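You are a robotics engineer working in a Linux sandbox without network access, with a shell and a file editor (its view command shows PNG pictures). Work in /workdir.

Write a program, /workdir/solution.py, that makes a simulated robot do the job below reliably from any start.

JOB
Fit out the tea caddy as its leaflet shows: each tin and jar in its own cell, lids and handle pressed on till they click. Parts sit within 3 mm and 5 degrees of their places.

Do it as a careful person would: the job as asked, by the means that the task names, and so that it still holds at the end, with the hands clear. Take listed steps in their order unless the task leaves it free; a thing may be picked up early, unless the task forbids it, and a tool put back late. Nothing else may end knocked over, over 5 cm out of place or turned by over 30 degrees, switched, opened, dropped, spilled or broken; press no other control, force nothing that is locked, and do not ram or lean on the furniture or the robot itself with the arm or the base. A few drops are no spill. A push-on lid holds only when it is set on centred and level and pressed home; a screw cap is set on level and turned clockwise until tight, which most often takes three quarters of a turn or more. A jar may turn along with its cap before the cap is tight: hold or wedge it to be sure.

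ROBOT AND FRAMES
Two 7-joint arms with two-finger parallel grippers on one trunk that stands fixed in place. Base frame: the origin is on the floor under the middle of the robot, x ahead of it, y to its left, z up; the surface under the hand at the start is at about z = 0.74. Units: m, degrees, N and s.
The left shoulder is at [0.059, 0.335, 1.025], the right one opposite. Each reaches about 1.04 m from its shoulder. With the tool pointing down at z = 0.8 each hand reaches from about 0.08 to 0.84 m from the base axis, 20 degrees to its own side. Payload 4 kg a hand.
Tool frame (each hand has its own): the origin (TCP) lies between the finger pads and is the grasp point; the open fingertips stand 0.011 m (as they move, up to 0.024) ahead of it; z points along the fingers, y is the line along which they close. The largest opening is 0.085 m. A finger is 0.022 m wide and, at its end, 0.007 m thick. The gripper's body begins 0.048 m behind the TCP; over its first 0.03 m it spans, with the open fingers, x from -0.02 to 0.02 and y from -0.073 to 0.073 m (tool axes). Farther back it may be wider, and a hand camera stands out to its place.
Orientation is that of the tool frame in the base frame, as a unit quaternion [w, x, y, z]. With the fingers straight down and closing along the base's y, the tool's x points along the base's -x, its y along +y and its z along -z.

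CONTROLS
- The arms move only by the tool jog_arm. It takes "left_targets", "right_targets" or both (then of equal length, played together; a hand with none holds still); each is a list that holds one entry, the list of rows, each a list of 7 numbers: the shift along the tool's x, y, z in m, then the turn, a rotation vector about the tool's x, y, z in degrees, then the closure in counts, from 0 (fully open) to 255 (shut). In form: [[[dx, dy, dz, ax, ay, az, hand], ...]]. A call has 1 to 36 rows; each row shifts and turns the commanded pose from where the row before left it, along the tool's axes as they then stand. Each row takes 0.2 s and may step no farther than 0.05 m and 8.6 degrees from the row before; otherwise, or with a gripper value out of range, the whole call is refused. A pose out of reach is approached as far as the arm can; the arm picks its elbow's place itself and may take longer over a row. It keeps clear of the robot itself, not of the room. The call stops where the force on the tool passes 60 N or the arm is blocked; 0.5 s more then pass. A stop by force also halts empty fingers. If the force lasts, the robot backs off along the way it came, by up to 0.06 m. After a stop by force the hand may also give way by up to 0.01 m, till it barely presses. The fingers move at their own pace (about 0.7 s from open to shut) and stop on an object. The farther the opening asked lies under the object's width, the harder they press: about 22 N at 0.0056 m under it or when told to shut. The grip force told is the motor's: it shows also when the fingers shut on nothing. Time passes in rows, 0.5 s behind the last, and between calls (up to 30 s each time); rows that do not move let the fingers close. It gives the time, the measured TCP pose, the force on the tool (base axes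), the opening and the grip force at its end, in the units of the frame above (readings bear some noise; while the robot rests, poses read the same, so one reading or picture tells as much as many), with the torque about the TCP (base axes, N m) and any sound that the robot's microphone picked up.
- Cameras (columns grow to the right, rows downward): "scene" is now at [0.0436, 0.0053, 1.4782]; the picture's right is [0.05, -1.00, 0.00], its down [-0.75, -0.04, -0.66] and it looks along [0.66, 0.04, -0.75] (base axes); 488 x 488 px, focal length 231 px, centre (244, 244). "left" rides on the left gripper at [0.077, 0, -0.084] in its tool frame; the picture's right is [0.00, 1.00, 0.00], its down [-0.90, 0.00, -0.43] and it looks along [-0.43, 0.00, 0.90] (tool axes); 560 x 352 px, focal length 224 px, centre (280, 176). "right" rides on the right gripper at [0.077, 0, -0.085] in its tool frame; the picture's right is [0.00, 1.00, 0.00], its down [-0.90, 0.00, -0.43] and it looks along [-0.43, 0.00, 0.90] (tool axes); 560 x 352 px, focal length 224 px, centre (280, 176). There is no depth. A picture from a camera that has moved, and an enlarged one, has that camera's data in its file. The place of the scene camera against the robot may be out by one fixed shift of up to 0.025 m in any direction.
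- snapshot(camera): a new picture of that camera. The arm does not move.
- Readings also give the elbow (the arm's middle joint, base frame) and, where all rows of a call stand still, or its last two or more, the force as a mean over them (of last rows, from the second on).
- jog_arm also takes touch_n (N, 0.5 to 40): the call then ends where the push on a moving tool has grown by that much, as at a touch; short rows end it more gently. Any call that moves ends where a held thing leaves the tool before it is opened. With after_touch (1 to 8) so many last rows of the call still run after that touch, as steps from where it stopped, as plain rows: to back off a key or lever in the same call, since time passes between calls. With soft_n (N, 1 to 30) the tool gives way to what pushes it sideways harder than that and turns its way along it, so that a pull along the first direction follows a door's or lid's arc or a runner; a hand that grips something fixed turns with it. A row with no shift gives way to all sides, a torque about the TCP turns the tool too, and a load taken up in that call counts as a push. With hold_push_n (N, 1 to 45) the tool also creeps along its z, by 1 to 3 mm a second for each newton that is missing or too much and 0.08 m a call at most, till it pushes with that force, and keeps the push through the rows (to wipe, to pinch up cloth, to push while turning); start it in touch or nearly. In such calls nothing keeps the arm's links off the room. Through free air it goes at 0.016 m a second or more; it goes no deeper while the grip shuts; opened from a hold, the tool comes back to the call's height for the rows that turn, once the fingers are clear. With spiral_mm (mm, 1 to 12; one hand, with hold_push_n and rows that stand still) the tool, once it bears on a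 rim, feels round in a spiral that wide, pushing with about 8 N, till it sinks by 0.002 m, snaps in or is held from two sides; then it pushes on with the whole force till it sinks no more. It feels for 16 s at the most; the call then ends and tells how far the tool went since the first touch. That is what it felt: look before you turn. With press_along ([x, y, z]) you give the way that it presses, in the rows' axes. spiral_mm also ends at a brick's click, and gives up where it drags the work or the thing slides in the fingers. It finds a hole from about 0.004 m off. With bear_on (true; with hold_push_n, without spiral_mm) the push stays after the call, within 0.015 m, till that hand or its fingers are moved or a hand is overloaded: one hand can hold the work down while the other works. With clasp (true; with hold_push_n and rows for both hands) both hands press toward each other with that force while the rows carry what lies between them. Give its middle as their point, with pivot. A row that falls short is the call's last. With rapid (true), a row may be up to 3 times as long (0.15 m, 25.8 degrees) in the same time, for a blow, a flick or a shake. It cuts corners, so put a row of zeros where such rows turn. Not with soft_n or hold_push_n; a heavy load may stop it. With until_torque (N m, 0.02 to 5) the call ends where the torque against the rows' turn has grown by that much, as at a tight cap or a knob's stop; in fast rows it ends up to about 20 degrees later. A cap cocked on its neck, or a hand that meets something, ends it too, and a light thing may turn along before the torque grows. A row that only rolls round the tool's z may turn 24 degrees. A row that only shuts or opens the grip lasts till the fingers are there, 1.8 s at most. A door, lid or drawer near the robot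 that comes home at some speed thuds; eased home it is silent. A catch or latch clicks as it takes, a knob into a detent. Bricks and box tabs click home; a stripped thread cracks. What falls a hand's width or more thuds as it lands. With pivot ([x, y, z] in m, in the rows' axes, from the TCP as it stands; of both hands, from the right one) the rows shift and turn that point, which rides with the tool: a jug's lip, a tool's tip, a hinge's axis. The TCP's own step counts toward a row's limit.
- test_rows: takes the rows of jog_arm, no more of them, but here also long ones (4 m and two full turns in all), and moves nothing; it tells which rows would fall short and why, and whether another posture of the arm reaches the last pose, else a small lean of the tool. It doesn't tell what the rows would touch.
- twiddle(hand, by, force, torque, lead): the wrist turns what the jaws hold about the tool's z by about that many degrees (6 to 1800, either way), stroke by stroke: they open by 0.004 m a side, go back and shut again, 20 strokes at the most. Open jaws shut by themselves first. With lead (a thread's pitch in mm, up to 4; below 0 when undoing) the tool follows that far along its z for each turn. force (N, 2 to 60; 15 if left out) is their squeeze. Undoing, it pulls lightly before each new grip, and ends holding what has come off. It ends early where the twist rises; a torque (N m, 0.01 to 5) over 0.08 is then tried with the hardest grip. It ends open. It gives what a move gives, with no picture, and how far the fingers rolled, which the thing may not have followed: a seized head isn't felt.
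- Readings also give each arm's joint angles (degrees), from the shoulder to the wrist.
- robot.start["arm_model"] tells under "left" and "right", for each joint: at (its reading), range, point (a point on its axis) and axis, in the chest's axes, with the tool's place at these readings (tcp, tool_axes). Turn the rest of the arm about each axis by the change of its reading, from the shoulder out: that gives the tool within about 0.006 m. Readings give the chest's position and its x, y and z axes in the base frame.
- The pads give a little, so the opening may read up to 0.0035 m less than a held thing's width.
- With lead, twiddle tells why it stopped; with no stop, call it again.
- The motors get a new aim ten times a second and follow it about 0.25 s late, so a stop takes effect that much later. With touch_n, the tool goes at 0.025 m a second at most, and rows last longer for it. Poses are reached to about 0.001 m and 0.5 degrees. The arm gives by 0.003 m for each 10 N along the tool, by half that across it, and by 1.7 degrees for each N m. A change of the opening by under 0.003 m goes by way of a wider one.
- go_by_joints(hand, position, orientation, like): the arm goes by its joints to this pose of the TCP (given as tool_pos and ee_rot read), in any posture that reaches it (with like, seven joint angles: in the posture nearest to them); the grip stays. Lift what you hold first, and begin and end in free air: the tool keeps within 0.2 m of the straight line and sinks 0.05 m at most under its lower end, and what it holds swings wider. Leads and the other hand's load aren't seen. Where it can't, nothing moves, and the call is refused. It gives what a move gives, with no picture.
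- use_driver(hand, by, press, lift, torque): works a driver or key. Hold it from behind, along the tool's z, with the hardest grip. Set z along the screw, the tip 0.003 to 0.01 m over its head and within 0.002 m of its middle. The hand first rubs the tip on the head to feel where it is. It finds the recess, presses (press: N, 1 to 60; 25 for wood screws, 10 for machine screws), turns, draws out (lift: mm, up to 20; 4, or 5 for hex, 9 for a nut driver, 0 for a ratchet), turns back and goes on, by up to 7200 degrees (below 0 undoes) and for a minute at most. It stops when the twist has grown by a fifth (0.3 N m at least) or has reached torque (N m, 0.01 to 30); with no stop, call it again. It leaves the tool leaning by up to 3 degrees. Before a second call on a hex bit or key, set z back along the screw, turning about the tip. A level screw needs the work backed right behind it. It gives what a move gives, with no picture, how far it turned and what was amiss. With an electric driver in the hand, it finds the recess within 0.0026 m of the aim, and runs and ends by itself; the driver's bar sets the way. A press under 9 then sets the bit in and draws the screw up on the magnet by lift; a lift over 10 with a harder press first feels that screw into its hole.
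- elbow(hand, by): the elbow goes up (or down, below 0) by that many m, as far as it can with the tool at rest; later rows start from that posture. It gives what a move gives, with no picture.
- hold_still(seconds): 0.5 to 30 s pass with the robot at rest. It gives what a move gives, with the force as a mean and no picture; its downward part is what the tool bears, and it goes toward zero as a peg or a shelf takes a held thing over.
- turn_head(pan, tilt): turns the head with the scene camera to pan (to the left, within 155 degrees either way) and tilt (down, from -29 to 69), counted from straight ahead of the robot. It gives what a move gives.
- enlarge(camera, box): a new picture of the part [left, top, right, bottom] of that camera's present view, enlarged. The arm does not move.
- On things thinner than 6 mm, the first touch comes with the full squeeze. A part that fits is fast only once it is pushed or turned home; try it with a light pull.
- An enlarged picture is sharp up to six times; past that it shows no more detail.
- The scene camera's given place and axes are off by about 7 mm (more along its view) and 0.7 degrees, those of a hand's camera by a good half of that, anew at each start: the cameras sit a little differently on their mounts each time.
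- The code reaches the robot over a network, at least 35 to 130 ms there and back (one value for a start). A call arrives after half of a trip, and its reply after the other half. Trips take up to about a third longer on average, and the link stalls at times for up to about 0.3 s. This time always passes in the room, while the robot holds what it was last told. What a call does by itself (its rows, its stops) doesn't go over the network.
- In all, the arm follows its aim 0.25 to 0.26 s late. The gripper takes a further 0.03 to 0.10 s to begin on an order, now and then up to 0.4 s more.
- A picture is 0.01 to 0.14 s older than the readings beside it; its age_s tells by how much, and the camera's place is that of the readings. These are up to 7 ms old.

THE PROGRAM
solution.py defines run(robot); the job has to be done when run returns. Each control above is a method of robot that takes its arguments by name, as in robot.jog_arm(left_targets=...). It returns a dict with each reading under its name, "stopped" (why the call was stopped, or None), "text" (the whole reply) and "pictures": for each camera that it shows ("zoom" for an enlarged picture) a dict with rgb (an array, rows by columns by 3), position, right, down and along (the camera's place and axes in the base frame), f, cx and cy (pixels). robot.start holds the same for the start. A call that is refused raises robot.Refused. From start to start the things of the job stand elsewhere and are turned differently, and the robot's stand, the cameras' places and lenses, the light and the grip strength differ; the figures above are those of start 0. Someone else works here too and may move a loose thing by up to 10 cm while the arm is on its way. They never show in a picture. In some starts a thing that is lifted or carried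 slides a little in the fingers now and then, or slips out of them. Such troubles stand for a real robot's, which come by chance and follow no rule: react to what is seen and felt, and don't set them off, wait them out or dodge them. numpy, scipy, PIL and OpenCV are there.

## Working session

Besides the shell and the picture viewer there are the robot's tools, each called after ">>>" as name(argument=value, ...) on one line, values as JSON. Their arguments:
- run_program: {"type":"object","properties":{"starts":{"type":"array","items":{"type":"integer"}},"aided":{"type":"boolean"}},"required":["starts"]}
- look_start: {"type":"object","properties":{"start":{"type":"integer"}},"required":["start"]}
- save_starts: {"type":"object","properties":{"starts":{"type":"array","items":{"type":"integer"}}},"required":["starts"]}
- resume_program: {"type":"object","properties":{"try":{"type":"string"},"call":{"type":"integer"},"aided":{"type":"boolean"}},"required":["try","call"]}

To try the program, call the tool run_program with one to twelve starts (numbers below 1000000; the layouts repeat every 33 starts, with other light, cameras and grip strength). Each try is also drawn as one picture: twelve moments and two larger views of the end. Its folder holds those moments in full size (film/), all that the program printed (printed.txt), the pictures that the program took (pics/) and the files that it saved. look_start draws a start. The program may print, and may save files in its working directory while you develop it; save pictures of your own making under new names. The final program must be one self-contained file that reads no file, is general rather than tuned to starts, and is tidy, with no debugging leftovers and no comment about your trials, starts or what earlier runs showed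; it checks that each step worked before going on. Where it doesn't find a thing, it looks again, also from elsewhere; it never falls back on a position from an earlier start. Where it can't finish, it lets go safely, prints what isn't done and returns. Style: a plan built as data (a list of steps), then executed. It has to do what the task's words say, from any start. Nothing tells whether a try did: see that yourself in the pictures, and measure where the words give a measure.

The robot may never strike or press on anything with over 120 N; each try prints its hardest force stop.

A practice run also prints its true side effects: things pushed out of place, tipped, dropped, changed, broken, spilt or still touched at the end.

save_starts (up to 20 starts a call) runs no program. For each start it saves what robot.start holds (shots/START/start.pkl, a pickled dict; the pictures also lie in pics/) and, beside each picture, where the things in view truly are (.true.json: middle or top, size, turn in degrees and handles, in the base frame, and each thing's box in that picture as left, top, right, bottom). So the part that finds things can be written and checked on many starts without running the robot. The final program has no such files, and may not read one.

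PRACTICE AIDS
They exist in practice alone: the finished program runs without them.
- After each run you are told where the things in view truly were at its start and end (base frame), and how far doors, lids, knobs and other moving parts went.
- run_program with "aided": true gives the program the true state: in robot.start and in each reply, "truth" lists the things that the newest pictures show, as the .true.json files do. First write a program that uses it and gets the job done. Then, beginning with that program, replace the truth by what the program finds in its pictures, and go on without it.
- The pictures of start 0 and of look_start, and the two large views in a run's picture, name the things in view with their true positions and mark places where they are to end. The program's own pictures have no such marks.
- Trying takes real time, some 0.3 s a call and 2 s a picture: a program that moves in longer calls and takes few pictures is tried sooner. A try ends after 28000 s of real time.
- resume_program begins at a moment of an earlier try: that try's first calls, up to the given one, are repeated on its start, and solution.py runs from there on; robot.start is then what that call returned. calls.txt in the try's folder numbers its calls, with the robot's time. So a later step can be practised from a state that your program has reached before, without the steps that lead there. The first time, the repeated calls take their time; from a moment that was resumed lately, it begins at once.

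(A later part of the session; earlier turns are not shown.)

```bash
cd /workdir && ls -la . src dev && wc -l src/*.py dev/*.py && cat src/00_head.py src/10_geometry.py src/20_things.py
```

```text
.:
total 248
drwxr-xr-x 10 agent agent  4096 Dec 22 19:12 .
drwxr-xr-x 22 root  root   4096 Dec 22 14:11 ..
drwxr-xr-x  2 agent agent  4096 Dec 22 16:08 dev
drwxr-xr-x  2 agent agent  4096 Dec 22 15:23 exp
-rw-r--r--  1 agent agent   572 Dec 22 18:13 ft.py
-rw-r--r--  1 agent agent  1580 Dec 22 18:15 holds.py
-rw-r--r--  1 agent agent  4160 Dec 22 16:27 lib.py
-rw-r--r--  1 agent agent     0 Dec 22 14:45 log.txt
-rwxr-xr-x  1 agent agent   177 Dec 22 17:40 mk.sh
-rw-r--r--  1 agent agent   610 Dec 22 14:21 mont.py
drwxr-xr-x  2 agent agent  4096 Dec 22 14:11 pics
-rw-r--r--  1 agent agent   826 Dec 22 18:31 res.py
drwxr-xr-x 35 agent agent  4096 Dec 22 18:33 runs
drwxr-xr-x 35 agent agent  4096 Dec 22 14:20 shots
-rw-r--r--  1 agent agent   356 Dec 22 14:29 show.py
-rwxr-xr-x  1 agent agent   407 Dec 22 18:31 sl.sh
-rw-r--r--  1 agent agent 87026 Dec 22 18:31 solution.py
drwxr-xr-x  2 agent agent  4096 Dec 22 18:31 src
-rwxr-xr-x  1 agent agent   282 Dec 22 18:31 st.sh
drwxr-xr-x  3 agent agent  4096 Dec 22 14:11 start0
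-rw-r--r--  1 agent agent   154 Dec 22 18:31 sub.py
-rw-r--r--  1 agent agent   570 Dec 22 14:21 t1.py
-rw-r--r--  1 agent agent  2531 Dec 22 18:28 t10.py
-rw-r--r--  1 agent agent   798 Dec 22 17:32 t11.py
-rw-r--r--  1 agent agent  1213 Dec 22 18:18 t12.py
-rw-r--r--  1 agent agent  1133 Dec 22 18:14 t13.py
-rw-r--r--  1 agent agent   910 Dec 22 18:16 t14.py
-rw-r--r--  1 agent agent   710 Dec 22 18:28 t15.py
-rw-r--r--  1 agent agent   877 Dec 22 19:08 t16.py
-rw-r--r--  1 agent agent  1002 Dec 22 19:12 t17.py
-rw-r--r--  1 agent agent   784 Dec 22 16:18 t2.py
-rw-r--r--  1 agent agent   148 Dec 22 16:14 t3.py
-rw-r--r--  1 agent agent  2416 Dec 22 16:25 t4.py
-rw-r--r--  1 agent agent  1546 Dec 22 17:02 t5.py
-rw-r--r--  1 agent agent   571 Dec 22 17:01 t6.py
-rw-r--r--  1 agent agent  1312 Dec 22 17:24 t7.py
-rw-r--r--  1 agent agent  1070 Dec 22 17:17 t8.py
-rw-r--r--  1 agent agent   648 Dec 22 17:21 t9.py
-rw-r--r--  1 agent agent   824 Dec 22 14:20 tab.py
-rw-r--r--  1 agent agent   393 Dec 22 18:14 tr.py
drwxr-xr-x  2 agent agent  4096 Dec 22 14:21 v

dev:
total 24
drwxr-xr-x  2 agent agent 4096 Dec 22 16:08 .
drwxr-xr-x 10 agent agent 4096 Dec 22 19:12 ..
-rw-r--r--  1 agent agent 5855 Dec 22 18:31 rec.py
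-rw-r--r--  1 agent agent 2112 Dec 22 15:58 x1.py
-rw-r--r--  1 agent agent 1078 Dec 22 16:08 x2.py

src:
total 112
drwxr-xr-x  2 agent agent  4096 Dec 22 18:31 .
drwxr-xr-x 10 agent agent  4096 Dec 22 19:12 ..
-rw-r--r--  1 agent agent   235 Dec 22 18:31 00_head.py
-rw-r--r--  1 agent agent  6448 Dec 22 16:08 10_geometry.py
-rw-r--r--  1 agent agent  8153 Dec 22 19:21 20_things.py
-rw-r--r--  1 agent agent 16743 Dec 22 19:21 30_vision.py
-rw-r--r--  1 agent agent 11426 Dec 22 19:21 40_robot.py
-rw-r--r--  1 agent agent 22744 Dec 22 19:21 50_world.py
-rw-r--r--  1 agent agent 12101 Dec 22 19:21 60_grasps.py
-rw-r--r--  1 agent agent 13299 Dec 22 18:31 70_steps.py
     9 src/00_head.py
   169 src/10_geometry.py
   157 src/20_things.py
   305 src/30_vision.py
   225 src/40_robot.py
   399 src/50_world.py
   215 src/60_grasps.py
   298 src/70_steps.py
    98 dev/rec.py
    36 dev/x1.py
    19 dev/x2.py
  1930 total
import itertools
from collections import Counter
from dataclasses import dataclass, replace
from functools import lru_cache

import cv2
import numpy as np
from numpy.linalg import inv, norm
from scipy.spatial.transform import Rotation

# ---------------------------------------------------------------- geometry
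# Poses are 4 x 4 matrices in the base frame, lengths are in m and angles in degrees.

UP = np.array([0.0, 0.0, 1.0])
FINGERS_DOWN = np.diag([1.0, -1.0, -1.0])


def pose(position=(0, 0, 0), rotation=np.eye(3)):
    matrix = np.eye(4)
    matrix[:3, :3], matrix[:3, 3] = rotation, position
    return matrix


def turn(x=0.0, y=0.0, z=0.0):
    """The rotation matrix of a rotation vector."""
    return cv2.Rodrigues(np.radians([x, y, z]))[0]


def turn_vector(rotation):
    return Rotation.from_matrix(rotation[:3, :3]).as_rotvec(degrees=True)


def upright(position, yaw=0.0):
    return pose(position, turn(z=yaw))


def shifted(frame, shift):
    return pose(frame[:3, 3] + shift, frame[:3, :3])


def apply(frame, points):
    return np.asarray(points, float) @ frame[:3, :3].T + frame[:3, 3]


def unit(vectors):
    return vectors / np.maximum(norm(vectors, axis=-1, keepdims=True), 1e-12)


def wrap(angle):
    return (angle + 180.0) % 360.0 - 180.0


def bearing(vector):
    return np.degrees(np.arctan2(vector[1], vector[0]))


def swing(start, end):
    """The rotation vector of the shortest turn from one direction to another."""
    axis = np.cross(start, end)
    return unit(axis) * np.degrees(np.arctan2(norm(axis), np.dot(start, end)))


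def lean(frame):
    """How far the frame's z axis is from the vertical."""
    return norm(swing(UP, frame[:3, 2]))


def tool_axes(heading, pitch=0.0, roll=0.0):
    """Fingers down with the camera's side toward `heading`; a pitch swings the tips to that side."""
    return turn(z=heading) @ FINGERS_DOWN @ turn(x=roll) @ turn(y=pitch)


def heading_and_swing(frame):
    tilt = swing(-UP, frame[:3, 2])
    return bearing(turn(*tilt).T @ frame[:3, 0]), tilt


def axes_along(direction):
    return turn(*swing(UP, unit(direction))) if unit(direction)[2] > -0.999 else FINGERS_DOWN


def spread(start, end, spacing, least=2):
    return np.linspace(start, end, max(least, int(norm(np.subtract(end, start)) / spacing) + 2))


def circle(count):
    angles = np.arange(count) * 2 * np.pi / count
    return np.stack([np.cos(angles), np.sin(angles), np.zeros(count)], 1)


def box_edges(low, high):
    corners = [np.where(pick, high, low) for pick in itertools.product((0, 1), repeat=3)]
    return [(a, b) for a, b in itertools.combinations(corners, 2) if np.count_nonzero(a != b) == 1]


def rectangle(half_x, half_y, z):
    corners = [np.array([x * half_x, y * half_y, z]) for x, y in ((1, 1), (-1, 1), (-1, -1), (1, -1))]
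    return list(zip(corners, corners[1:] + corners[:1]))


class Solids:
    """A set of boxes and cylinders, for hidden lines and for clearances. Sets are joined by +."""

    def __init__(self, frames=(), halves=(), rounds=(), wire=()):
        self.frames = np.reshape(frames, (-1, 4, 4))
        self.halves = np.reshape(halves, (-1, 3))
        self.rounds = np.array(rounds, bool)
        self.wire = np.reshape(wire, (-1, 3))

    @staticmethod
    def box(corner, opposite):
        low, high = np.minimum(corner, opposite), np.maximum(corner, opposite)
        wire = np.vstack([spread(a, b, 0.008) for a, b in box_edges(low, high)])
        return Solids(pose((low + high) / 2), (high - low) / 2, [False], wire)

    @staticmethod
    def rod(start, end, radius):
        start, end = np.array(start, float), np.array(end, float)
        frame, half = pose((start + end) / 2, axes_along(end - start)), norm(end - start) / 2
        ring = circle(max(6, int(radius * 700))) * radius
        wire = np.vstack([ring + UP * z for z in spread(-half, half, max(0.008, radius))])
        return Solids(frame, (radius, radius, half), [True], apply(frame, wire))

    def __add__(self, other):
        return join([self, other])

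    def moved(self, frame):
        return Solids(frame @ self.frames, self.halves, self.rounds, apply(frame, self.wire))

    def only(self, keep):
        return Solids(self.frames[keep], self.halves[keep], self.rounds[keep])

    def bounds(self):
        extent = np.einsum("nij,nj->ni", np.abs(self.frames[:, :3, :3]), self.halves)
        return self.frames[:, :3, 3] - extent, self.frames[:, :3, 3] + extent

    def local(self, points):
        return (np.asarray(points)[None] - self.frames[:, None, :3, 3]) @ self.frames[:, :3, :3]

    def distances(self, points):
        """The signed distance of each point from each solid."""
        local = self.local(points)
        out = np.abs(local) - self.halves[:, None]
        out[self.rounds, :, 0] = norm(local[self.rounds, :, :2], axis=2) - self.halves[self.rounds, :1]
        out[self.rounds, :, 1] = -1.0
        return norm(np.maximum(out, 0), axis=2) + np.minimum(out.max(2), 0)

    def gap(self, other, enough):
        """The least distance between the two sets, as far as it is under `enough`."""
        (low, high), (other_low, other_high) = self.bounds(), other.bounds()
        near = np.all((low[:, None] < other_high + enough) & (high[:, None] > other_low - enough), 2)
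        least = enough
        for solids, wire in ((self.only(near.any(1)), other.wire), (other.only(near.any(0)), self.wire)):
            if len(solids.frames):
                low, high = solids.bounds()
                close = wire[np.all((wire > low.min(0) - enough) & (wire < high.max(0) + enough), 1)]
                least = min(least, solids.distances(close).min(initial=enough))
        return least

    def hide(self, eye, points, grow=0.0):
        """Which of the points are out of the eye's sight."""
        origin = self.local([eye])
        ray = self.local(points) - origin
        ray[np.abs(ray) < 1e-9] = 1e-9
        halves = np.maximum(self.halves + grow, 1e-5)[:, None]
        middle, span = -origin / ray, halves / np.abs(ray)
        enter, leave = middle - span, middle + span
        square = (ray[..., :2] ** 2).sum(2)
        middle = -(ray * origin)[..., :2].sum(2) / square
        inside = middle ** 2 - ((origin[..., :2] ** 2).sum(2) - halves[..., 0] ** 2) / square
        span = np.sign(inside) * np.sqrt(np.abs(inside))
        enter[self.rounds, :, 0], leave[self.rounds, :, 0] = (middle - span)[self.rounds], (middle + span)[self.rounds]
        enter, leave = enter.max(2), leave.min(2)
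        return ((enter < leave) & (enter < 1) & (leave > 0)).any(0)


def join(sets):
    return Solids(*map(np.concatenate, zip(*(vars(solids).values() for solids in sets))))


# ---------------------------------------------------------------- the things

TABLE = 0.740
TRAY_FLOOR, TRAY_HALF = 0.005, (0.123, 0.146)
CADDY_FLOOR, CADDY_RIM = 0.010, 0.0418
CELL_PITCH, SOCKET_X = 0.059, 0.131
HANDLE_BAR, HANDLE_PIN = 0.135, 0.019


class Kind:
    """A shape, in a frame whose origin is the middle of its foot.

    Its edges are straight lines (start, end), level rings (centre, radius) and the outlines of
    barrels (start, end, radius). Its colour shows in the bands (height, radius).
    """

    def __init__(self, solids, lines=(), rings=(), barrels=(), bands=()):
        self.solids, self.bands = solids, bands
        self.barrels = [(np.array(start), np.array(end), radius) for start, end, radius in barrels]
        self.height = solids.wire[:, 2].max()
        self.fixed = [self.line(a, b) for a, b in lines]
        for centre, radius in rings:
            spokes = circle(max(12, int(radius * 2000)))
            self.fixed.append(np.hstack([centre + spokes * radius, np.cross(UP, spokes)]))

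    @staticmethod
    def line(start, end):
        along = np.subtract(end, start)
        ends = spread(start, end, np.clip(norm(along) / 8, 0.003, 0.007))
        return np.hstack([(ends[1:] + ends[:-1]) / 2, np.tile(unit(along), (len(ends) - 1, 1))])

    def resting(self, rotation):
        """The frame in which it lies, turned like that, on the level with its middle over the origin."""
        middle = rotation @ UP * self.height / 2
        return pose((-middle[0], -middle[1], -(self.solids.wire @ rotation[2]).min()), rotation)

    def edges(self, eye):
        """Points on the edges as they are for that eye, and the edges' directions there."""
        parts = list(self.fixed)
        for start, end, radius in self.barrels:
            aside = np.cross(unit(end - start), eye - start)
            if norm(aside) > 2 * radius:
                near = radius / norm(aside)
                toward = np.cross(unit(aside), unit(end - start))
                for side in (-1, 1):
                    out = radius * (near * toward + side * np.sqrt(1 - near ** 2) * unit(aside))
                    parts.append(self.line(start + out, end + out))
        return np.hsplit(np.vstack(parts), 2)


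@dataclass(eq=False)
class Thing:
    name: str
    kind: Kind
    frame: np.ndarray

    @property
    def middle(self):
        return apply(self.frame, UP * self.kind.height / 2)

    @property
    def solids(self):
        return self.kind.solids.moved(self.frame)

    @property
    def flat(self):
        return not self.kind.bands


def turned_kind(sections, rings, plain):
    """A round thing, from its sections (foot, top, radius), its rings (height, radius) and its plain heights."""
    barrels = [(UP * foot, UP * top, radius) for foot, top, radius in sections]
    bands = [(z, radius) for z in plain for foot, top, radius in sections if foot < z < top]
    return Kind(join(Solids.rod(*barrel) for barrel in barrels), (), [(UP * z, r) for z, r in rings], barrels, bands)


def walls(outer, inner, rim):
    ends = [Solids.box((side * inner[0], -outer[1], 0), (side * outer[0], outer[1], rim)) for side in (-1, 1)]
    return join(ends + [Solids.box((-outer[0], side * inner[1], 0), (outer[0], side * outer[1], rim)) for side in (-1, 1)])


def caddy_kind():
    outer, inner, slot = (0.124, 0.06525), (0.1155, 0.0565), (0.0031, 0.0042)
    lines = rectangle(*outer, CADDY_RIM) + rectangle(*outer, 0.0025) + rectangle(*inner, CADDY_RIM)
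    lines += [(a * [1, 1, 0], a) for a, _ in rectangle(*outer, CADDY_RIM)]
    for x, side, y in itertools.product((-CELL_PITCH, 0, CELL_PITCH), (-1, 1), (-1, 1)):
        lines.append([(x + side * slot[0], y * (inner[1] + depth), CADDY_RIM) for depth in (0, slot[1])])
    sockets = [((x, 0, 0.014), (x, 0, CADDY_RIM), 0.008) for x in (-SOCKET_X, SOCKET_X)]
    rings = [(top, radius) for _, top, _ in sockets for radius in (0.008, 0.0042)]
    return Kind(walls(outer, inner, CADDY_RIM) + join(Solids.rod(*s) for s in sockets), lines, rings)


def divider_kind(length, notches, open_side):
    low, high = np.array([-length / 2, -0.0024, 0.0002]), np.array([length / 2, 0.0024, 0.0398])
    lines = box_edges(low, high)
    for x, side, y in itertools.product(notches, (-0.003, 0.003), (low[1], high[1])):
        lines.append([(x + side, y, z) for z in (0.02, open_side)])
    return Kind(Solids.box(low, high), lines)


def handle_kind():
    bend = 0.025
    arc = [(SOCKET_X - bend + bend * np.sin(a), 0, HANDLE_BAR - bend + bend * np.cos(a))
           for a in np.linspace(0, np.pi / 2, 5)]
    way = [(0.05, 0, HANDLE_BAR), *arc, (SOCKET_X, 0, HANDLE_PIN + 0.004), (SOCKET_X, 0, HANDLE_PIN), (SOCKET_X, 0, 0)]
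    radii = [0.004] * 6 + [0.0067, 0.0038]
    barrels = [((-0.042, 0, HANDLE_BAR), (0.042, 0, HANDLE_BAR), 0.0102)]
    for side in (-1, 1):
        points = np.multiply(way, (side, 1, 1))
        barrels += [*zip(points, points[1:], radii), ((side * 0.042, 0, HANDLE_BAR), points[0], 0.009)]
    rings = [((x, 0, HANDLE_PIN + 0.002), 0.0067) for x in (-SOCKET_X, SOCKET_X)]
    return Kind(join(Solids.rod(*barrel) for barrel in barrels), rings=rings, barrels=barrels)


def tray_kind():
    return Kind(walls(TRAY_HALF, np.subtract(TRAY_HALF, 0.007), 0.011), rectangle(*TRAY_HALF, 0.011))


def leaflet_kind():
    """A board that leans back on its stand, with its printed plan; the origin lies under its upper edge."""
    face = pose((-0.0715, 0, 0.133), turn(y=-61.7))
    lines = rectangle(0.1505, 0.21, 0) + [np.add(side, (-0.1052, -0.1, 0)) for side in rectangle(0.0348, 0.0654, 0)]
    board = Solids.box((-0.15, -0.21, 0), (0.15, 0.21, -0.004)).moved(face)
    return Kind(board + Solids.box((-0.14, -0.21, 0), (0.07, 0.21, 0.002)), [apply(face, line) for line in lines])


CADDY, HANDLE, TRAY, LEAFLET = caddy_kind(), handle_kind(), tray_kind(), leaflet_kind()
CADDY_BOTTOM = Solids.box((-0.124, -0.065, 0), (0.124, 0.065, CADDY_FLOOR)).only([0])
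TRAY_BOTTOM = Solids.box((*np.negative(TRAY_HALF), 0), (*TRAY_HALF, TRAY_FLOOR)).only([0])
SHORT_DIVIDER = divider_kind(0.120, [0], 0.04)
LONG_DIVIDER = divider_kind(0.238, [-CELL_PITCH, 0, CELL_PITCH], 0)
TIN_BODY, TIN_PLAIN = (0, 0.0713, 0.0243), (0.01, 0.016, 0.022, 0.028, 0.034, 0.047, 0.053, 0.059)
TIN = turned_kind([TIN_BODY, (0.0713, 0.083, 0.0226)], [(0.0015, 0.0243), (0.0723, 0.0226), (0.083, 0.0207)], TIN_PLAIN)
LIDDED_TIN = turned_kind([TIN_BODY, (0.072, 0.0872, 0.0251)], [(0.0015, 0.0243), (0.072, 0.0251), (0.0872, 0.0246)], TIN_PLAIN)
JAR = turned_kind([(0, 0.054, 0.0243), (0.054, 0.0715, 0.0211)],
                  [(0.0014, 0.0243), (0.0572, 0.0211), (0.0713, 0.0208), (0.0718, 0.0136)],
                  (0.01, 0.015, 0.02, 0.058, 0.062, 0.066))
LID = turned_kind([(0, 0.0152, 0.0251)], [(0, 0.0251), (0.0152, 0.0246)], (0.005, 0.008, 0.011, 0.014))

# The rack holds the handle and, in slots before it, the dividers. It is given in the standing handle's frame.
RACK_TOP = 0.0175
RACK = Kind(Solids.box((-0.128, 0.027, 0), (0.128, 0.055, RACK_TOP)) + Solids.box((-0.082, 0.07, 0), (0.082, 0.2, RACK_TOP))
            + join(Solids.rod((x, 0, 0), (x, 0, 0.02), 0.01) for x in (-SOCKET_X, SOCKET_X)))
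RACK_PLACES = [("handle", HANDLE, pose()), ("long divider", LONG_DIVIDER, upright((0, 0.041, 0.001)))] + [
    ("short divider", SHORT_DIVIDER, upright((x, 0.135, 0.001), 90)) for x in (-0.06, 0, 0.06)]

# The ways in which a thing may come to rest after a fall, other than those in which it is put out.
FALLEN = {TIN: [turn(y=90)], LIDDED_TIN: [turn(y=90)], JAR: [turn(y=90)], LID: [turn(x=180), turn(y=90)],
          SHORT_DIVIDER: [turn(x=90), turn()], LONG_DIVIDER: [turn(x=90), turn()], HANDLE: [turn(x=88)]}

# The colours of the round things, as shares of the trays' white.
COLOURS = {"black tea": (TIN, (0.59, 0.2, 0.15)), "green tea": (TIN, (0.23, 0.36, 0.2)),
           "mint tea": (TIN, (0.22, 0.49, 0.51)), "lemon tea": (TIN, (0.69, 0.54, 0.14)),
           "coffee": (JAR, (0.32, 0.24, 0.18)), "cocoa": (JAR, (0.37, 0.25, 0.43)),
           "sugar": (JAR, (0.79, 0.78, 0.8)), "honey": (JAR, (0.76, 0.47, 0.18)), "lid": (LID, (0.54, 0.37, 0.12))}
```

```bash
cd /workdir && cat src/30_vision.py
```

```text
# ---------------------------------------------------------------- seeing
# Things are found by sweeping their outline over a picture and measured by fitting their edges to it.

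DIRECTIONS = 8          # edge directions told apart in a sweep
WEAK_EDGE = 0.035       # relative change of colour per pixel that just counts as an edge
FINE = (0.003, 0.002, 0.001, 0.0007)                # how far edges are looked for, round by round
COARSE = (0.006, 0.004) + FINE
STANDING = (0.01, 0.01, 1e-5, 1e-3, 1e-3, 3)        # doubts about a thing that stands on a known level
UNSURE = (0.01, 0.01, 0.005, 1, 1, 3)
KNOWN, FREE = (1e-5,) * 6, (0.01, 0.01, 0.01, 10, 10, 10)


def shot_frame(shot):
    axes = np.stack([shot["right"], shot["down"], shot["along"]], 1)
    return pose(shot["position"], Rotation.from_matrix(axes).as_matrix())


class Camera:
    """A camera on its carrier. Its true frame is the given one @ correction; `doubt` bounds that."""

    def __init__(self, name, shot, carrier, doubt):
        self.name, self.doubt, self.correction, self.white = name, doubt, pose(), np.full(3, 160.0)
        self.mount, self.focal = inv(carrier) @ shot_frame(shot), shot["f"]
        self.size = np.array(np.shape(shot["rgb"])[1::-1])

    def box_round(self, points, margin):
        """The part of the view that holds the points, given in the carrier's frame; None for all of it."""
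        local = apply(inv(self.mount @ self.correction), points).reshape(-1, 3)
        scale = self.focal / np.maximum(local[:, 2:], 0.02)
        low, high = (np.clip(pick((local[:, :2] + side * margin) * scale, 0) + self.size / 2, 0, self.size)
                     for pick, side in ((np.min, -1), (np.max, 1)))
        half = self.size / 2 * max(*(high - low) / self.size, 1 / 6)
        centre = np.clip((low + high) / 2, half, self.size - half)
        return np.rint([*centre - half, *centre + half]).astype(int).tolist() if half[0] < 0.45 * self.size[0] else None


class Picture:
    def __init__(self, shot, camera, arms):
        self.rgb = np.asarray(shot["rgb"], np.float32)
        self.given, self.camera = shot_frame(shot), camera
        self.arms = arms.only(arms.distances([shot["position"]])[:, 0] > 0.015)
        self.focal, self.centre = shot["f"], np.array([shot["cx"], shot["cy"]]) - 0.5
        self.size = np.array(self.rgb.shape[1::-1])
        self.smooth = cv2.GaussianBlur(self.rgb, (0, 0), 0.7)
        self.maps = {}

    @property
    def frame(self):
        return self.given @ self.camera.correction

    @property
    def eye(self):
        return self.frame[:3, 3]

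    def project(self, points):
        local = apply(inv(self.frame), points)
        return local[..., :2] / np.maximum(local[..., 2:], 1e-3) * self.focal + self.centre

    def pixels_per_m(self, points):
        return self.focal / np.maximum(apply(inv(self.frame), points)[..., 2], 0.02)

    def inside(self, pixels, border=3):
        return np.all((pixels >= border) & (pixels < self.size - 1 - border), -1)

    def shows(self, points, others=Solids(), own=Solids()):
        """Which of the points, which lie on `own`, are in sight and clear of the outline of all else."""
        seen = self.inside(self.project(points))
        for solids, grow in ((own, -0.0002), (self.arms + others, 0.0015)):
            seen[seen] = ~solids.hide(self.eye, points[seen], grow)
        return seen

    def colours(self, pixels):
        at = np.float32(pixels).reshape(len(pixels), -1, 2)
        found = cv2.remap(self.smooth, at, None, cv2.INTER_LINEAR, borderMode=cv2.BORDER_REPLICATE)
        return found.reshape(*pixels.shape[:-1], 3)

    def edge_maps(self, slack):
        """For each direction, from 0 to 1, how clear an edge lies within `slack` pixels."""
        if slack not in self.maps:
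            level = cv2.GaussianBlur(self.rgb.mean(2), (0, 0), 2) + 30
            across, down = (cv2.Sobel(self.smooth, cv2.CV_32F, *order, scale=0.25) for order in ((1, 0), (0, 1)))
            xx, yy, xy = ((a * b).mean(2) for a, b in ((across, across), (down, down), (across, down)))
            clear = np.clip(np.sqrt(xx + yy) / level / WEAK_EDGE - 0.5, 0, 2) / 2
            normal = np.arctan2(2 * xy, xx - yy) / 2
            disc = cv2.getStructuringElement(cv2.MORPH_ELLIPSE, (2 * slack + 1,) * 2)
            maps = [clear * np.cos(normal - k * np.pi / DIRECTIONS) ** 12 for k in range(DIRECTIONS)]
            self.maps[slack] = np.stack([cv2.GaussianBlur(cv2.dilate(np.float32(m), disc), (0, 0), 0.3 + slack / 2)
                                         for m in maps])
        return self.maps[slack]

    def nearest_edges(self, pixels, normals, reach):
        """How far along its normal each pixel lies from the likeliest edge within reach, or nan."""
        steps = np.arange(-np.ceil(reach) - 2, np.ceil(reach) + 2.1, 0.5)
        line = pixels[:, None] + steps[:, None] * normals[:, None]
        beside = normals[:, None, ::-1] * [1.2, -1.2]
        profile = sum(self.colours(line + k * beside) for k in (-1, 0, 1)) / 3
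        change = norm(profile[:, 4:] - profile[:, :-4], axis=2) / np.sqrt(3)
        clear = (change / ((profile[:, 4:] + profile[:, :-4]).mean(2) / 2 + 30))[:, 1:-1]
        before, here, after, steps = change[:, :-2], change[:, 1:-1], change[:, 2:], steps[3:-3]
        peaks = (here >= before) & (here > after) & (clear > WEAK_EDGE)
        worth = peaks * np.sqrt(np.minimum(clear, 0.3)) * np.exp(-1.5 * (steps / reach) ** 2)
        best = np.arange(len(pixels)), worth.argmax(1)
        fraction = (after - before)[best] / np.maximum(2 * here - before - after, 1e-6)[best] / 4
        return np.where(worth[best] > 0, steps[best[1]] + fraction, np.nan)


def matched_edges(thing, picture, reach, others):
    """The thing's edge points in sight, their normals in the picture and the pixels they are seen at."""
    frame = thing.frame
    points, tangents = thing.kind.edges(apply(inv(frame), picture.eye))
    seen = picture.shows(apply(frame, points), others, thing.solids)
    points, tangents = points[seen], tangents[seen]
    if not len(points):
        return points, np.zeros((0, 2)), np.zeros((0, 2)), np.zeros(0)
    pixels = picture.project(apply(frame, points))
    normals = unit(picture.project(apply(frame, points + 1e-4 * tangents)) - pixels)[:, ::-1] * [1, -1]
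    scale = np.median(picture.pixels_per_m(apply(frame, points)))
    offsets = picture.nearest_edges(pixels, normals, max(1.5, reach * scale))
    return points, normals, pixels + offsets[:, None] * normals, offsets


def support(thing, pictures, others=Solids()):
    """The share of the thing's edge points in sight that lie on an edge in the pictures."""
    hits = []
    for picture in pictures:
        offsets = matched_edges(thing, picture, 0.001, others)[3]
        hits.extend(np.abs(offsets) < 0.7 + 0.0003 * picture.pixels_per_m(thing.middle))
    return np.sum(hits) / max(len(hits), 40)


def fit(things, pictures, doubt, reaches=FINE, others=Solids(), axes=np.eye(3), cameras=(), guides=None):
    """Moves the things, and corrects the cameras, till the edges match.

    `doubt` tells how far a thing may be off along (m) and about (degrees) the given axes.
    `guides` tells for the first round where each picture, taken by itself, shows the thing.
    """
    owners = list(things) + list(cameras)
    doubts = np.array([doubt] * len(things) + [camera.doubt for camera in cameras], float)
    doubts[:, 3:] = np.radians(doubts[:, 3:])
    stiffness, total = 1 / doubts.ravel() ** 2, np.zeros(doubts.size)
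    for reach in reaches:
        pairings = []
        for (index, thing), picture in itertools.product(enumerate(things), pictures):
            rest = others + join(other.solids for other in things if other is not thing)
            if not guides or picture in guides:
                subject = (guides[picture], picture, 0.001) if guides else (thing, picture, reach)
                points, normals, pixels, offsets = matched_edges(*subject, rest)
                found = np.isfinite(offsets)
                pairings.append((index, picture, points[found], normals[found], pixels[found]))
        guides = None
        for _ in range(4):
            matrix, vector = np.diag(stiffness), -stiffness * total
            for index, picture, points, normals, pixels in pairings:
                thing, view = things[index], picture.frame
                points = apply(thing.frame, points)
                local = apply(inv(view), points)
                scale = picture.focal / local[:, 2]
                miss = ((pixels - picture.project(points)) * normals).sum(1)
                slope = np.column_stack([normals, -(normals * local[:, :2]).sum(1) / local[:, 2]]) * scale[:, None]
                push = slope @ view[:3, :3].T
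                rows = np.zeros((len(points), len(owners), 6))
                rows[:, index] = np.hstack([push @ axes, np.cross(points - thing.middle, push) @ axes])
                for number, camera in enumerate(cameras, len(things)):
                    if camera is picture.camera:
                        rows[:, number] = -np.hstack([slope, np.cross(local, slope)])
                rows = rows.reshape(len(points), doubts.size)
                noise = 0.6 + 0.0002 * scale
                weight = 1 / noise ** 2 / (1 + (miss / np.maximum(0.4, reach * scale / 3)) ** 2) ** 2
                matrix += rows.T @ (rows * weight[:, None])
                vector += rows.T @ (weight * miss)
            change = np.linalg.solve(matrix, vector)
            total += change
            for owner, step in zip(owners, change.reshape(-1, 6)):
                if isinstance(owner, Camera):
                    owner.correction = owner.correction @ pose(step[:3], turn(*np.degrees(step[3:])))
                else:
                    about = pose(owner.middle, axes)
                    owner.frame = about @ pose(step[:3], turn(*np.degrees(step[3:]))) @ inv(about) @ owner.frame


def sweep(sights, shifts, spacing):
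    """How well edges, given as (picture, points, directions), match at each of the shifts, from 0 to 1."""
    total, count = np.zeros((2, len(shifts)))
    for picture, points, tangents in sights:
        back = inv(picture.frame)
        inside = picture.inside(picture.project(points.mean(0) + shifts), -60)
        if not inside.any():
            continue
        scale = np.median(picture.pixels_per_m(points.mean(0) + shifts[inside]))
        maps = picture.edge_maps(int(np.clip(round(0.4 * spacing * scale), 0, 8)))
        moves = np.float32(shifts[inside] @ back[:3, :3].T).T[:, None]
        place, along = (np.float32(local).T[:, :, None] for local in (apply(back, points), tangents @ back[:3, :3].T))
        depth = np.maximum(moves[2] + place[2], 1e-3)
        x, y = (moves[0] + place[0]) / depth, (moves[1] + place[1]) / depth
        normal = np.arctan2(along[0] - x * along[2], y * along[2] - along[1])
        column, row = (np.rint(v * picture.focal + c).astype(int) for v, c in zip((x, y), picture.centre.tolist()))
        seen = (column >= 0) & (column < picture.size[0]) & (row >= 0) & (row < picture.size[1])
        direction = np.rint(normal * (DIRECTIONS / np.pi)).astype(int) % DIRECTIONS
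        total[inside] += (maps[direction, row * seen, column * seen] * seen).sum(0)
        count[inside] += seen.sum(0)
    return total / np.maximum(count, 0.8 * max((len(points) for _, points, _ in sights), default=1))


def sights_of(thing, pictures, others=None):
    """The thing's edges in each picture. Without `others`, only the thing itself hides any."""
    sights = []
    for picture in pictures:
        eye = apply(inv(thing.frame), picture.eye)
        points, tangents = thing.kind.edges(eye)
        seen = np.flatnonzero(~thing.kind.solids.hide(eye, points, -0.0002))
        if others is not None:
            seen = seen[picture.shows(apply(thing.frame, points[seen]), others)]
        seen = seen[::len(seen) // 120 + 1]
        if len(seen) > 5:
            sights.append((picture, apply(thing.frame, points[seen]), tangents[seen] @ thing.frame[:3, :3].T))
    return sights


def grid(low, high, spacing):
    steps = [np.arange(a, b + 1e-9, spacing) for a, b in zip(low, high)]
    return np.stack(np.meshgrid(*steps, indexing="ij"), -1).reshape(-1, len(steps))


def matches(kind, pictures, low, high, floor, yaws, spacing, stance=pose()):
    """The frames, between two corners and in that stance on the floor, where the kind's edges match; the best first."""
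    block = grid((-15.5, -15.5, 0), (15.5, 15.5, 0), 1) * spacing
    first, last = np.add(low[:2], 15 * spacing), np.add(high[:2], 16 * spacing)
    places, scores = [], []
    for centre in grid((*first, floor), (*last, floor), 32 * spacing):
        near = [picture for picture in pictures if picture.inside(picture.project(centre + block[::11])).any()]
        places.append(centre + block)
        scores.append([sweep(sights_of(Thing("", kind, upright(centre, yaw) @ stance), near), block, spacing) for yaw in yaws])
    places, scores = np.vstack(places), np.hstack(scores)
    yaw_at, score = np.asarray(yaws)[scores.argmax(0)], scores.max(0)
    places, yaw_at, score = (values[score > 0.25] for values in (places, yaw_at, score))
    while score.any():
        best = score.argmax()
        yield upright(places[best], yaw_at[best]) @ stance
        score[norm(places - places[best], axis=1) < 0.015] = 0


def nudge(thing, pictures, moves, spacing, others=Solids()):
    """Gives the thing that one of the moves, each a shift after a turn about its middle, that matches best."""
    shifts, turns = moves
    start, middle, best = thing.frame, thing.middle, -1.0
    sights = sights_of(thing, pictures, others)
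    for rotation in turns:
        turned = [(picture, (points - middle) @ rotation.T + middle, tangents @ rotation.T) for picture, points, tangents in sights]
        score = sweep(turned, shifts, spacing) - 0.5 * norm(shifts, axis=1) - 0.001 * norm(turn_vector(rotation))
        if score.max() > best:
            best = score.max()
            thing.frame = pose(middle + shifts[score.argmax()], rotation) @ pose(-middle) @ start


def slides(reach, spacing, yaws=(0,)):
    """Moves on the level, for a nudge."""
    return grid((-reach, -reach, 0), (reach, reach, 0), spacing), [turn(z=yaw) for yaw in yaws]


def fit_freely(thing, pictures, others):
    """Fits a thing that may lie on or lean against something, from coarse to fine."""
    for spacing, angle in ((0.005, 9), (0.005, 9), (0.003, 5), (0.002, 3)):
        turns = [turn(*vector) for vector in grid((-angle,) * 3, (angle,) * 3, angle)]
        nudge(thing, pictures, (grid((-3,) * 3, (3,) * 3, 1) * spacing, turns), spacing, others)
    fit([thing], pictures, FREE, COARSE, others)


def calibrate(camera, thing, pictures, doubt):
    """Corrects the camera so that all its pictures agree on the thing. Gives their support."""
    guides = {}
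    for picture in pictures:
        ray, supports = unit(thing.middle - picture.eye) * camera.doubt[2], {}
        for depth in (0, -0.7, 0.7, -1.4, 1.4):
            guess = replace(thing, frame=shifted(thing.frame, ray * depth))
            nudge(guess, [picture], slides(0.045, 0.005, range(-6, 7, 2)), 0.005)
            fit([guess], [picture], UNSURE, COARSE)
            supports[guess] = support(guess, [picture])
            if not 0 < supports[guess] < 0.9:
                break
        if max(supports.values()) > max(0.7, support(thing, [picture]) - 0.1):
            guides[picture] = max(supports, key=supports.get)
    fit([thing], pictures, doubt, (0.1,) + FINE, cameras=[camera], guides=guides)
    return support(thing, pictures)


def side_colours(thing, pictures, others):
    """The colours, as shares of white, on those sides of a round thing that face the cameras."""
    found = [np.zeros((0, 3))]
    for picture in pictures:
        eye = apply(inv(thing.frame), picture.eye)
        spokes = np.array([turn(z=bearing(eye) + angle)[:, 0] for angle in range(-50, 51, 10)])
        points = apply(thing.frame, np.vstack([UP * z + spokes * radius for z, radius in thing.kind.bands]))
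        points = points[picture.shows(points, others, thing.solids)]
        if len(points) and unit(eye)[2] < 0.9:
            found.append(picture.colours(picture.project(points)) / picture.camera.white)
    return np.vstack(found)


def colour_miss(seen, colour):
    """How far the bulk of the colours seen is from that one. Brightness counts less than hue."""
    if len(seen) < 8:
        return 0.1
    brighter = np.log((norm(seen, axis=1) + 0.02) / (norm(colour) + 0.02))
    return np.percentile(np.hypot(norm(unit(seen + 0.02) - unit(np.add(colour, 0.02)), axis=1), 0.12 * brighter), 35)
```

```bash
cd /workdir && cat src/40_robot.py
```

```text
# ---------------------------------------------------------------- the robot

UPPER_ARM, FOREARM, WRIST = 0.4208, 0.3144, 0.3095
FULL_OPENING = 0.085
ROWS_PER_CALL = 36


class Trouble(Exception):
    """A step did not go as planned and has to be tried afresh."""


def finger_tip(opening):
    """How far the fingertips stand ahead of the TCP."""
    return np.sqrt(0.057 ** 2 - (opening / 2 - 0.0055) ** 2) - 0.0324


@lru_cache(maxsize=None)
def gripper(opening):
    """The hand with its camera and wrist, in the tool frame."""
    half, tip = opening / 2, finger_tip(opening)

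    def link(start, end, half_width, radius):
        along = np.subtract(end, start)
        solid = Solids.box((-half_width, -radius, -radius / 2), (half_width, radius, norm(along) + radius / 2))
        return solid.moved(pose((0, *start), turn(x=-np.degrees(np.arctan2(*along)))))

    knuckle = (0.057 + 0.13 * half, -0.055 - 0.63 * half)
    finger = (Solids.box((-0.011, half, tip), (0.011, half + 0.007, tip - 0.0375))
              + Solids.box((-0.0075, half + 0.007, tip - 0.004), (0.0075, half + 0.014, tip - 0.04))
              + Solids.box((-0.0135, half + 0.004, tip - 0.037), (0.0135, half + 0.03, tip - 0.053))
              + link((half + 0.026, tip - 0.046), knuckle, 0.016, 0.007)
              + link(knuckle, (0.031, -0.085), 0.012, 0.007)
              + link((half + 0.007, tip - 0.04), (0.013, -0.077), 0.0195, 0.005))
    return (finger + finger.moved(upright((0, 0, 0), 180))
            + Solids.box((-0.02, -0.022, -0.048), (0.02, 0.022, -0.078))
            + Solids.box((-0.03, -0.042, -0.074), (0.03, 0.042, -0.098))
            + Solids.box((-0.058, -0.019, -0.078), (-0.03, 0.019, -0.116))
            + Solids.box((0.061, -0.013, -0.087), (0.097, 0.013, -0.11))
            + Solids.box((0.035, -0.045, -0.134), (0.082, 0.045, -0.163))
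            + Solids.rod((0, 0, -0.09), (0, 0, -0.15), 0.038)
            + Solids.rod((0, 0, -0.15), (0, 0, -WRIST - 0.045), 0.046))


class Arm:
    def __init__(self, rig, side):
        self.rig, self.side = rig, side
        self.sign = 1 if side == "left" else -1
        self.shoulder = np.add(rig.readings["chest position"], rig.readings["arm_model"][side]["point"][1])
        self.aim, self.closure = self.pose, 0
        self.camera = Camera(side, rig.readings["pictures"][side], self.pose, (0.005,) * 3 + (0.5,) * 3)
        self.held, self.hold, self.way_out = None, None, []
        self.rest = pose((0.36, 0.48 * self.sign, 1.07), tool_axes(60 * self.sign))

    def read(self, name):
        return self.rig.readings[f"{self.side}_{name}"]

    @property
    def other(self):
        return self.rig.left if self is self.rig.right else self.rig.right

    @property
    def pose(self):
        return pose(self.read("tool_pos"), Rotation.from_quat(np.roll(self.read("ee_rot"), -1)).as_matrix())

    @property
    def solids(self):
        wrist, elbow = apply(self.pose, -WRIST * UP), self.read("elbow")
        return (gripper(round(float(self.read("grip_width")), 3)).moved(self.pose)
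                + Solids.rod(self.shoulder, elbow, 0.055) + Solids.rod(elbow, wrist, 0.055))

    @property
    def empty(self):
        return self.read("grip_width") < 0.6 * self.hold.width

    def hand(self):
        """The gripper as it stands, with its load, in the tool frame."""
        fingers = gripper(round(float(self.read("grip_width")), 3))
        return fingers + self.held.kind.solids.moved(self.hold.frame) if self.held else fingers

    def joints(self, frame):
        """The joint angles for a pose with the elbow straight up, signed as for the right arm."""
        wrist = apply(frame, -WRIST * UP) - self.shoulder
        span = np.clip(norm(wrist), UPPER_ARM - FOREARM + 1e-6, UPPER_ARM + FOREARM - 1e-6)
        rise = np.degrees(np.arcsin(unit(wrist)[2]))
        at_shoulder, at_wrist = (np.degrees(np.arccos((span ** 2 + a ** 2 - b ** 2) / (2 * span * a)))
                                 for a, b in ((UPPER_ARM, FOREARM), (FOREARM, UPPER_ARM)))
        forearm = turn(z=bearing(wrist)) @ turn(y=90 - rise + at_wrist)
        hand = forearm.T @ frame[:3, :3]
        roll, bend = -bearing(hand[:, 2]), np.degrees(np.arccos(np.clip(hand[2, 2], -1, 1)))
        return np.array([bearing(wrist), 90 - rise - at_shoulder, 0, at_shoulder + at_wrist, roll, bend, bearing(hand[2])])

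    def reaches(self, frame):
        azimuth, _, _, elbow, roll, bend, twist = self.joints(frame)
        return (22 < elbow < 130 and abs(roll) < 95 and 20 < bend < 108 and abs(twist) < 145
                and -70 < azimuth * self.sign < 40)

    def strain(self, frame):
        """A cost that grows toward the limits of reach."""
        _, _, _, elbow, roll, bend, twist = self.joints(frame)
        return (twist / 135) ** 4 + (roll / 90) ** 4 + ((bend - 64) / 42) ** 8 + ((elbow - 76) / 52) ** 8

    def drawn_in(self, frame, pull=0.0):
        """The pose drawn toward the shoulder by that much, or by the nearest length that leaves it in reach."""
        inward = unit((self.shoulder - frame[:3, 3]) * [1, 1, 0])
        frames = [shifted(frame, inward * (pull + more / 100)) for more in sorted(range(-20, 31), key=abs)]
        return next(filter(self.reaches, frames), frames[0])

    def eye(self, frame):
        return apply(frame, self.camera.mount[:3, 3])

    def viewpoint(self, target, twist, pitch, distance):
        """A pose from which the camera looks at the target."""
        axes = tool_axes(bearing(target - self.shoulder) + twist, pitch)
        return self.drawn_in(pose(target - axes @ apply(self.camera.mount, UP * distance), axes))

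    def way_to(self, goal, step, start=None):
        """Poses on the straight way from the present aim to the goal, turning the way the wrist allows."""
        start = self.aim if start is None else start
        (heading, tilt), (end_heading, end_tilt) = heading_and_swing(start), heading_and_swing(goal)
        sweep = wrap(end_heading - heading)
        here, there = self.joints(start), self.joints(goal)
        twist = -self.sign * self.read("joint angles")[6]
        winding = (there[0] + there[6]) - (here[0] + twist + wrap(here[6] - twist))
        sweep += 360 * np.round((winding - sweep) / 360)
        count = max(norm(goal[:3, 3] - start[:3, 3]) / step, (abs(sweep) + norm(end_tilt - tilt)) / 8)
        return [pose(start[:3, 3] + share * (goal - start)[:3, 3],
                     turn(*(tilt + share * (end_tilt - tilt))) @ tool_axes(heading + share * sweep))
                for share in np.linspace(0, 1, int(count) + 2)]

    def targets(self, way):
        steps = (inv(a) @ b for a, b in zip(way, way[1:]))
        rows = [[*step[:3, 3].tolist(), *turn_vector(step).tolist(), self.closure] for step in steps]
        return {f"{self.side}_targets": [rows]}

    def follow(self, way, **options):
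        """Goes along the poses. Tells whether a touch ended the way, and keeps track of the commanded pose."""
        for first in range(0, len(way) - 1, ROWS_PER_CALL):
            part = way[first:first + ROWS_PER_CALL + 1]
            reply = self.rig.call("jog_arm", **self.targets(part), **options)
            stop, self.aim = reply["stopped"] or "", self.pose
            if any("out of reach" in key for key in reply):
                raise Trouble(f"the {self.side} arm fell short")
            if "touch_n" in options and "row's line" in stop:
                start, along = part[0][:3, 3], unit((part[-1] - part[0])[:3, 3])
                self.aim = pose(start + along * ((self.pose[:3, 3] - start) @ along), part[-1][:3, :3])
                return True
            if stop:
                raise Trouble(f"the {self.side} arm was stopped: {stop}")
            if "hold_push_n" not in options:
                self.aim = part[-1]
        return False

    def move(self, goal, step=0.04):
        """A move through free air. What is left of the way shows how far the tracked aim is off."""
        self.follow(self.way_to(goal, step))
        self.aim = pose(goal[:3, 3] + 0.4 * (self.pose - goal)[:3, 3],
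                        turn(*0.4 * turn_vector(self.pose @ inv(goal))) @ goal[:3, :3])

    def leave(self):
        """Goes what is left of the way out, which is noted wherever the hand goes in among things."""
        while self.way_out:
            self.move(self.way_out[0], 0.008)
            self.way_out.pop(0)

    def feel(self, goal, force, step=0.004):
        return self.follow(self.way_to(goal, step), touch_n=force)

    def lower(self, height, force):
        return self.feel(shifted(self.aim, UP * (height - self.aim[2, 3])), force, 0.002)

    def cross(self, goal):
        """A move of any length, by the joints where rows would run into a joint's limit."""
        way = self.way_to(goal, 0.045)
        rows = self.targets(way[:-1:len(way) // ROWS_PER_CALL + 1] + [goal])
        if len(way) > 5 and any("fall short" in key for key in self.rig.call("test_rows", **rows)):
            like = self.joints(goal) * np.where(np.arange(7) % 2, 1, -self.sign)
            self.rig.call("go_by_joints", hand=self.side, position=goal[:3, 3].tolist(), like=like.tolist(),
                          orientation=np.roll(Rotation.from_matrix(goal[:3, :3]).as_quat(), 1).tolist())
            self.aim = self.pose
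        if not np.allclose(goal, self.aim, atol=0.002):
            self.move(goal, 0.045)

    def rummage(self, radius):
        """Bears down lightly and circles outward, so that the held thing drops into its opening."""
        spiral = [turn(z=51 * k) @ (radius * (0.3 + 0.7 * k / 23), 0, 0) for k in range(24)]
        way = [self.aim] + [shifted(self.aim, shift) for shift in spiral] + [self.aim]
        self.follow(way, hold_push_n=2, press_along=(-self.aim[2, :3]).tolist())

    def grip(self, opening):
        self.closure = int(np.interp(opening, [0, 0.0185, 0.049, 0.0686, FULL_OPENING], [255, 200, 110, 50, 0]))
        self.follow([self.aim, self.aim])


class Rig:
    """The robot with its latest readings."""

    def __init__(self, robot):
        self.robot, self.readings, self.sounds = robot, dict(robot.start), []
        self.arms = self.left, self.right = Arm(self, "left"), Arm(self, "right")
        self.head = Camera("scene", self.readings["pictures"]["scene"], pose(), (0.02,) * 3 + (0.8,) * 3)

    def call(self, control, **arguments):
        try:
            reply = getattr(self.robot, control)(**arguments)
        except self.robot.Refused as refusal:
            raise Trouble(f"{control} was refused: {refusal}")
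        self.readings.update(reply)
        if reply.get("heard"):
            self.sounds.append(str(reply["heard"]))
        for arm in self.arms:
            if arm.held:
                arm.held.frame = arm.pose @ arm.hold.frame
        return reply

    def clicks(self):
        return sum(sound.count("snap") + sound.count("click") for sound in self.sounds)

    def look(self, arm, points, margin=0.01):
        """A picture by that arm's camera, or by the head's, enlarged to the points."""
        camera, carrier = (arm.camera, arm.pose) if arm else (self.head, pose())
        box = camera.box_round(apply(inv(carrier), points), margin)
        reply = self.call("enlarge", camera=camera.name, box=box) if box else self.call("snapshot", camera=camera.name)
        return Picture(*reply["pictures"].values(), camera, join(arm.solids for arm in self.arms))
```

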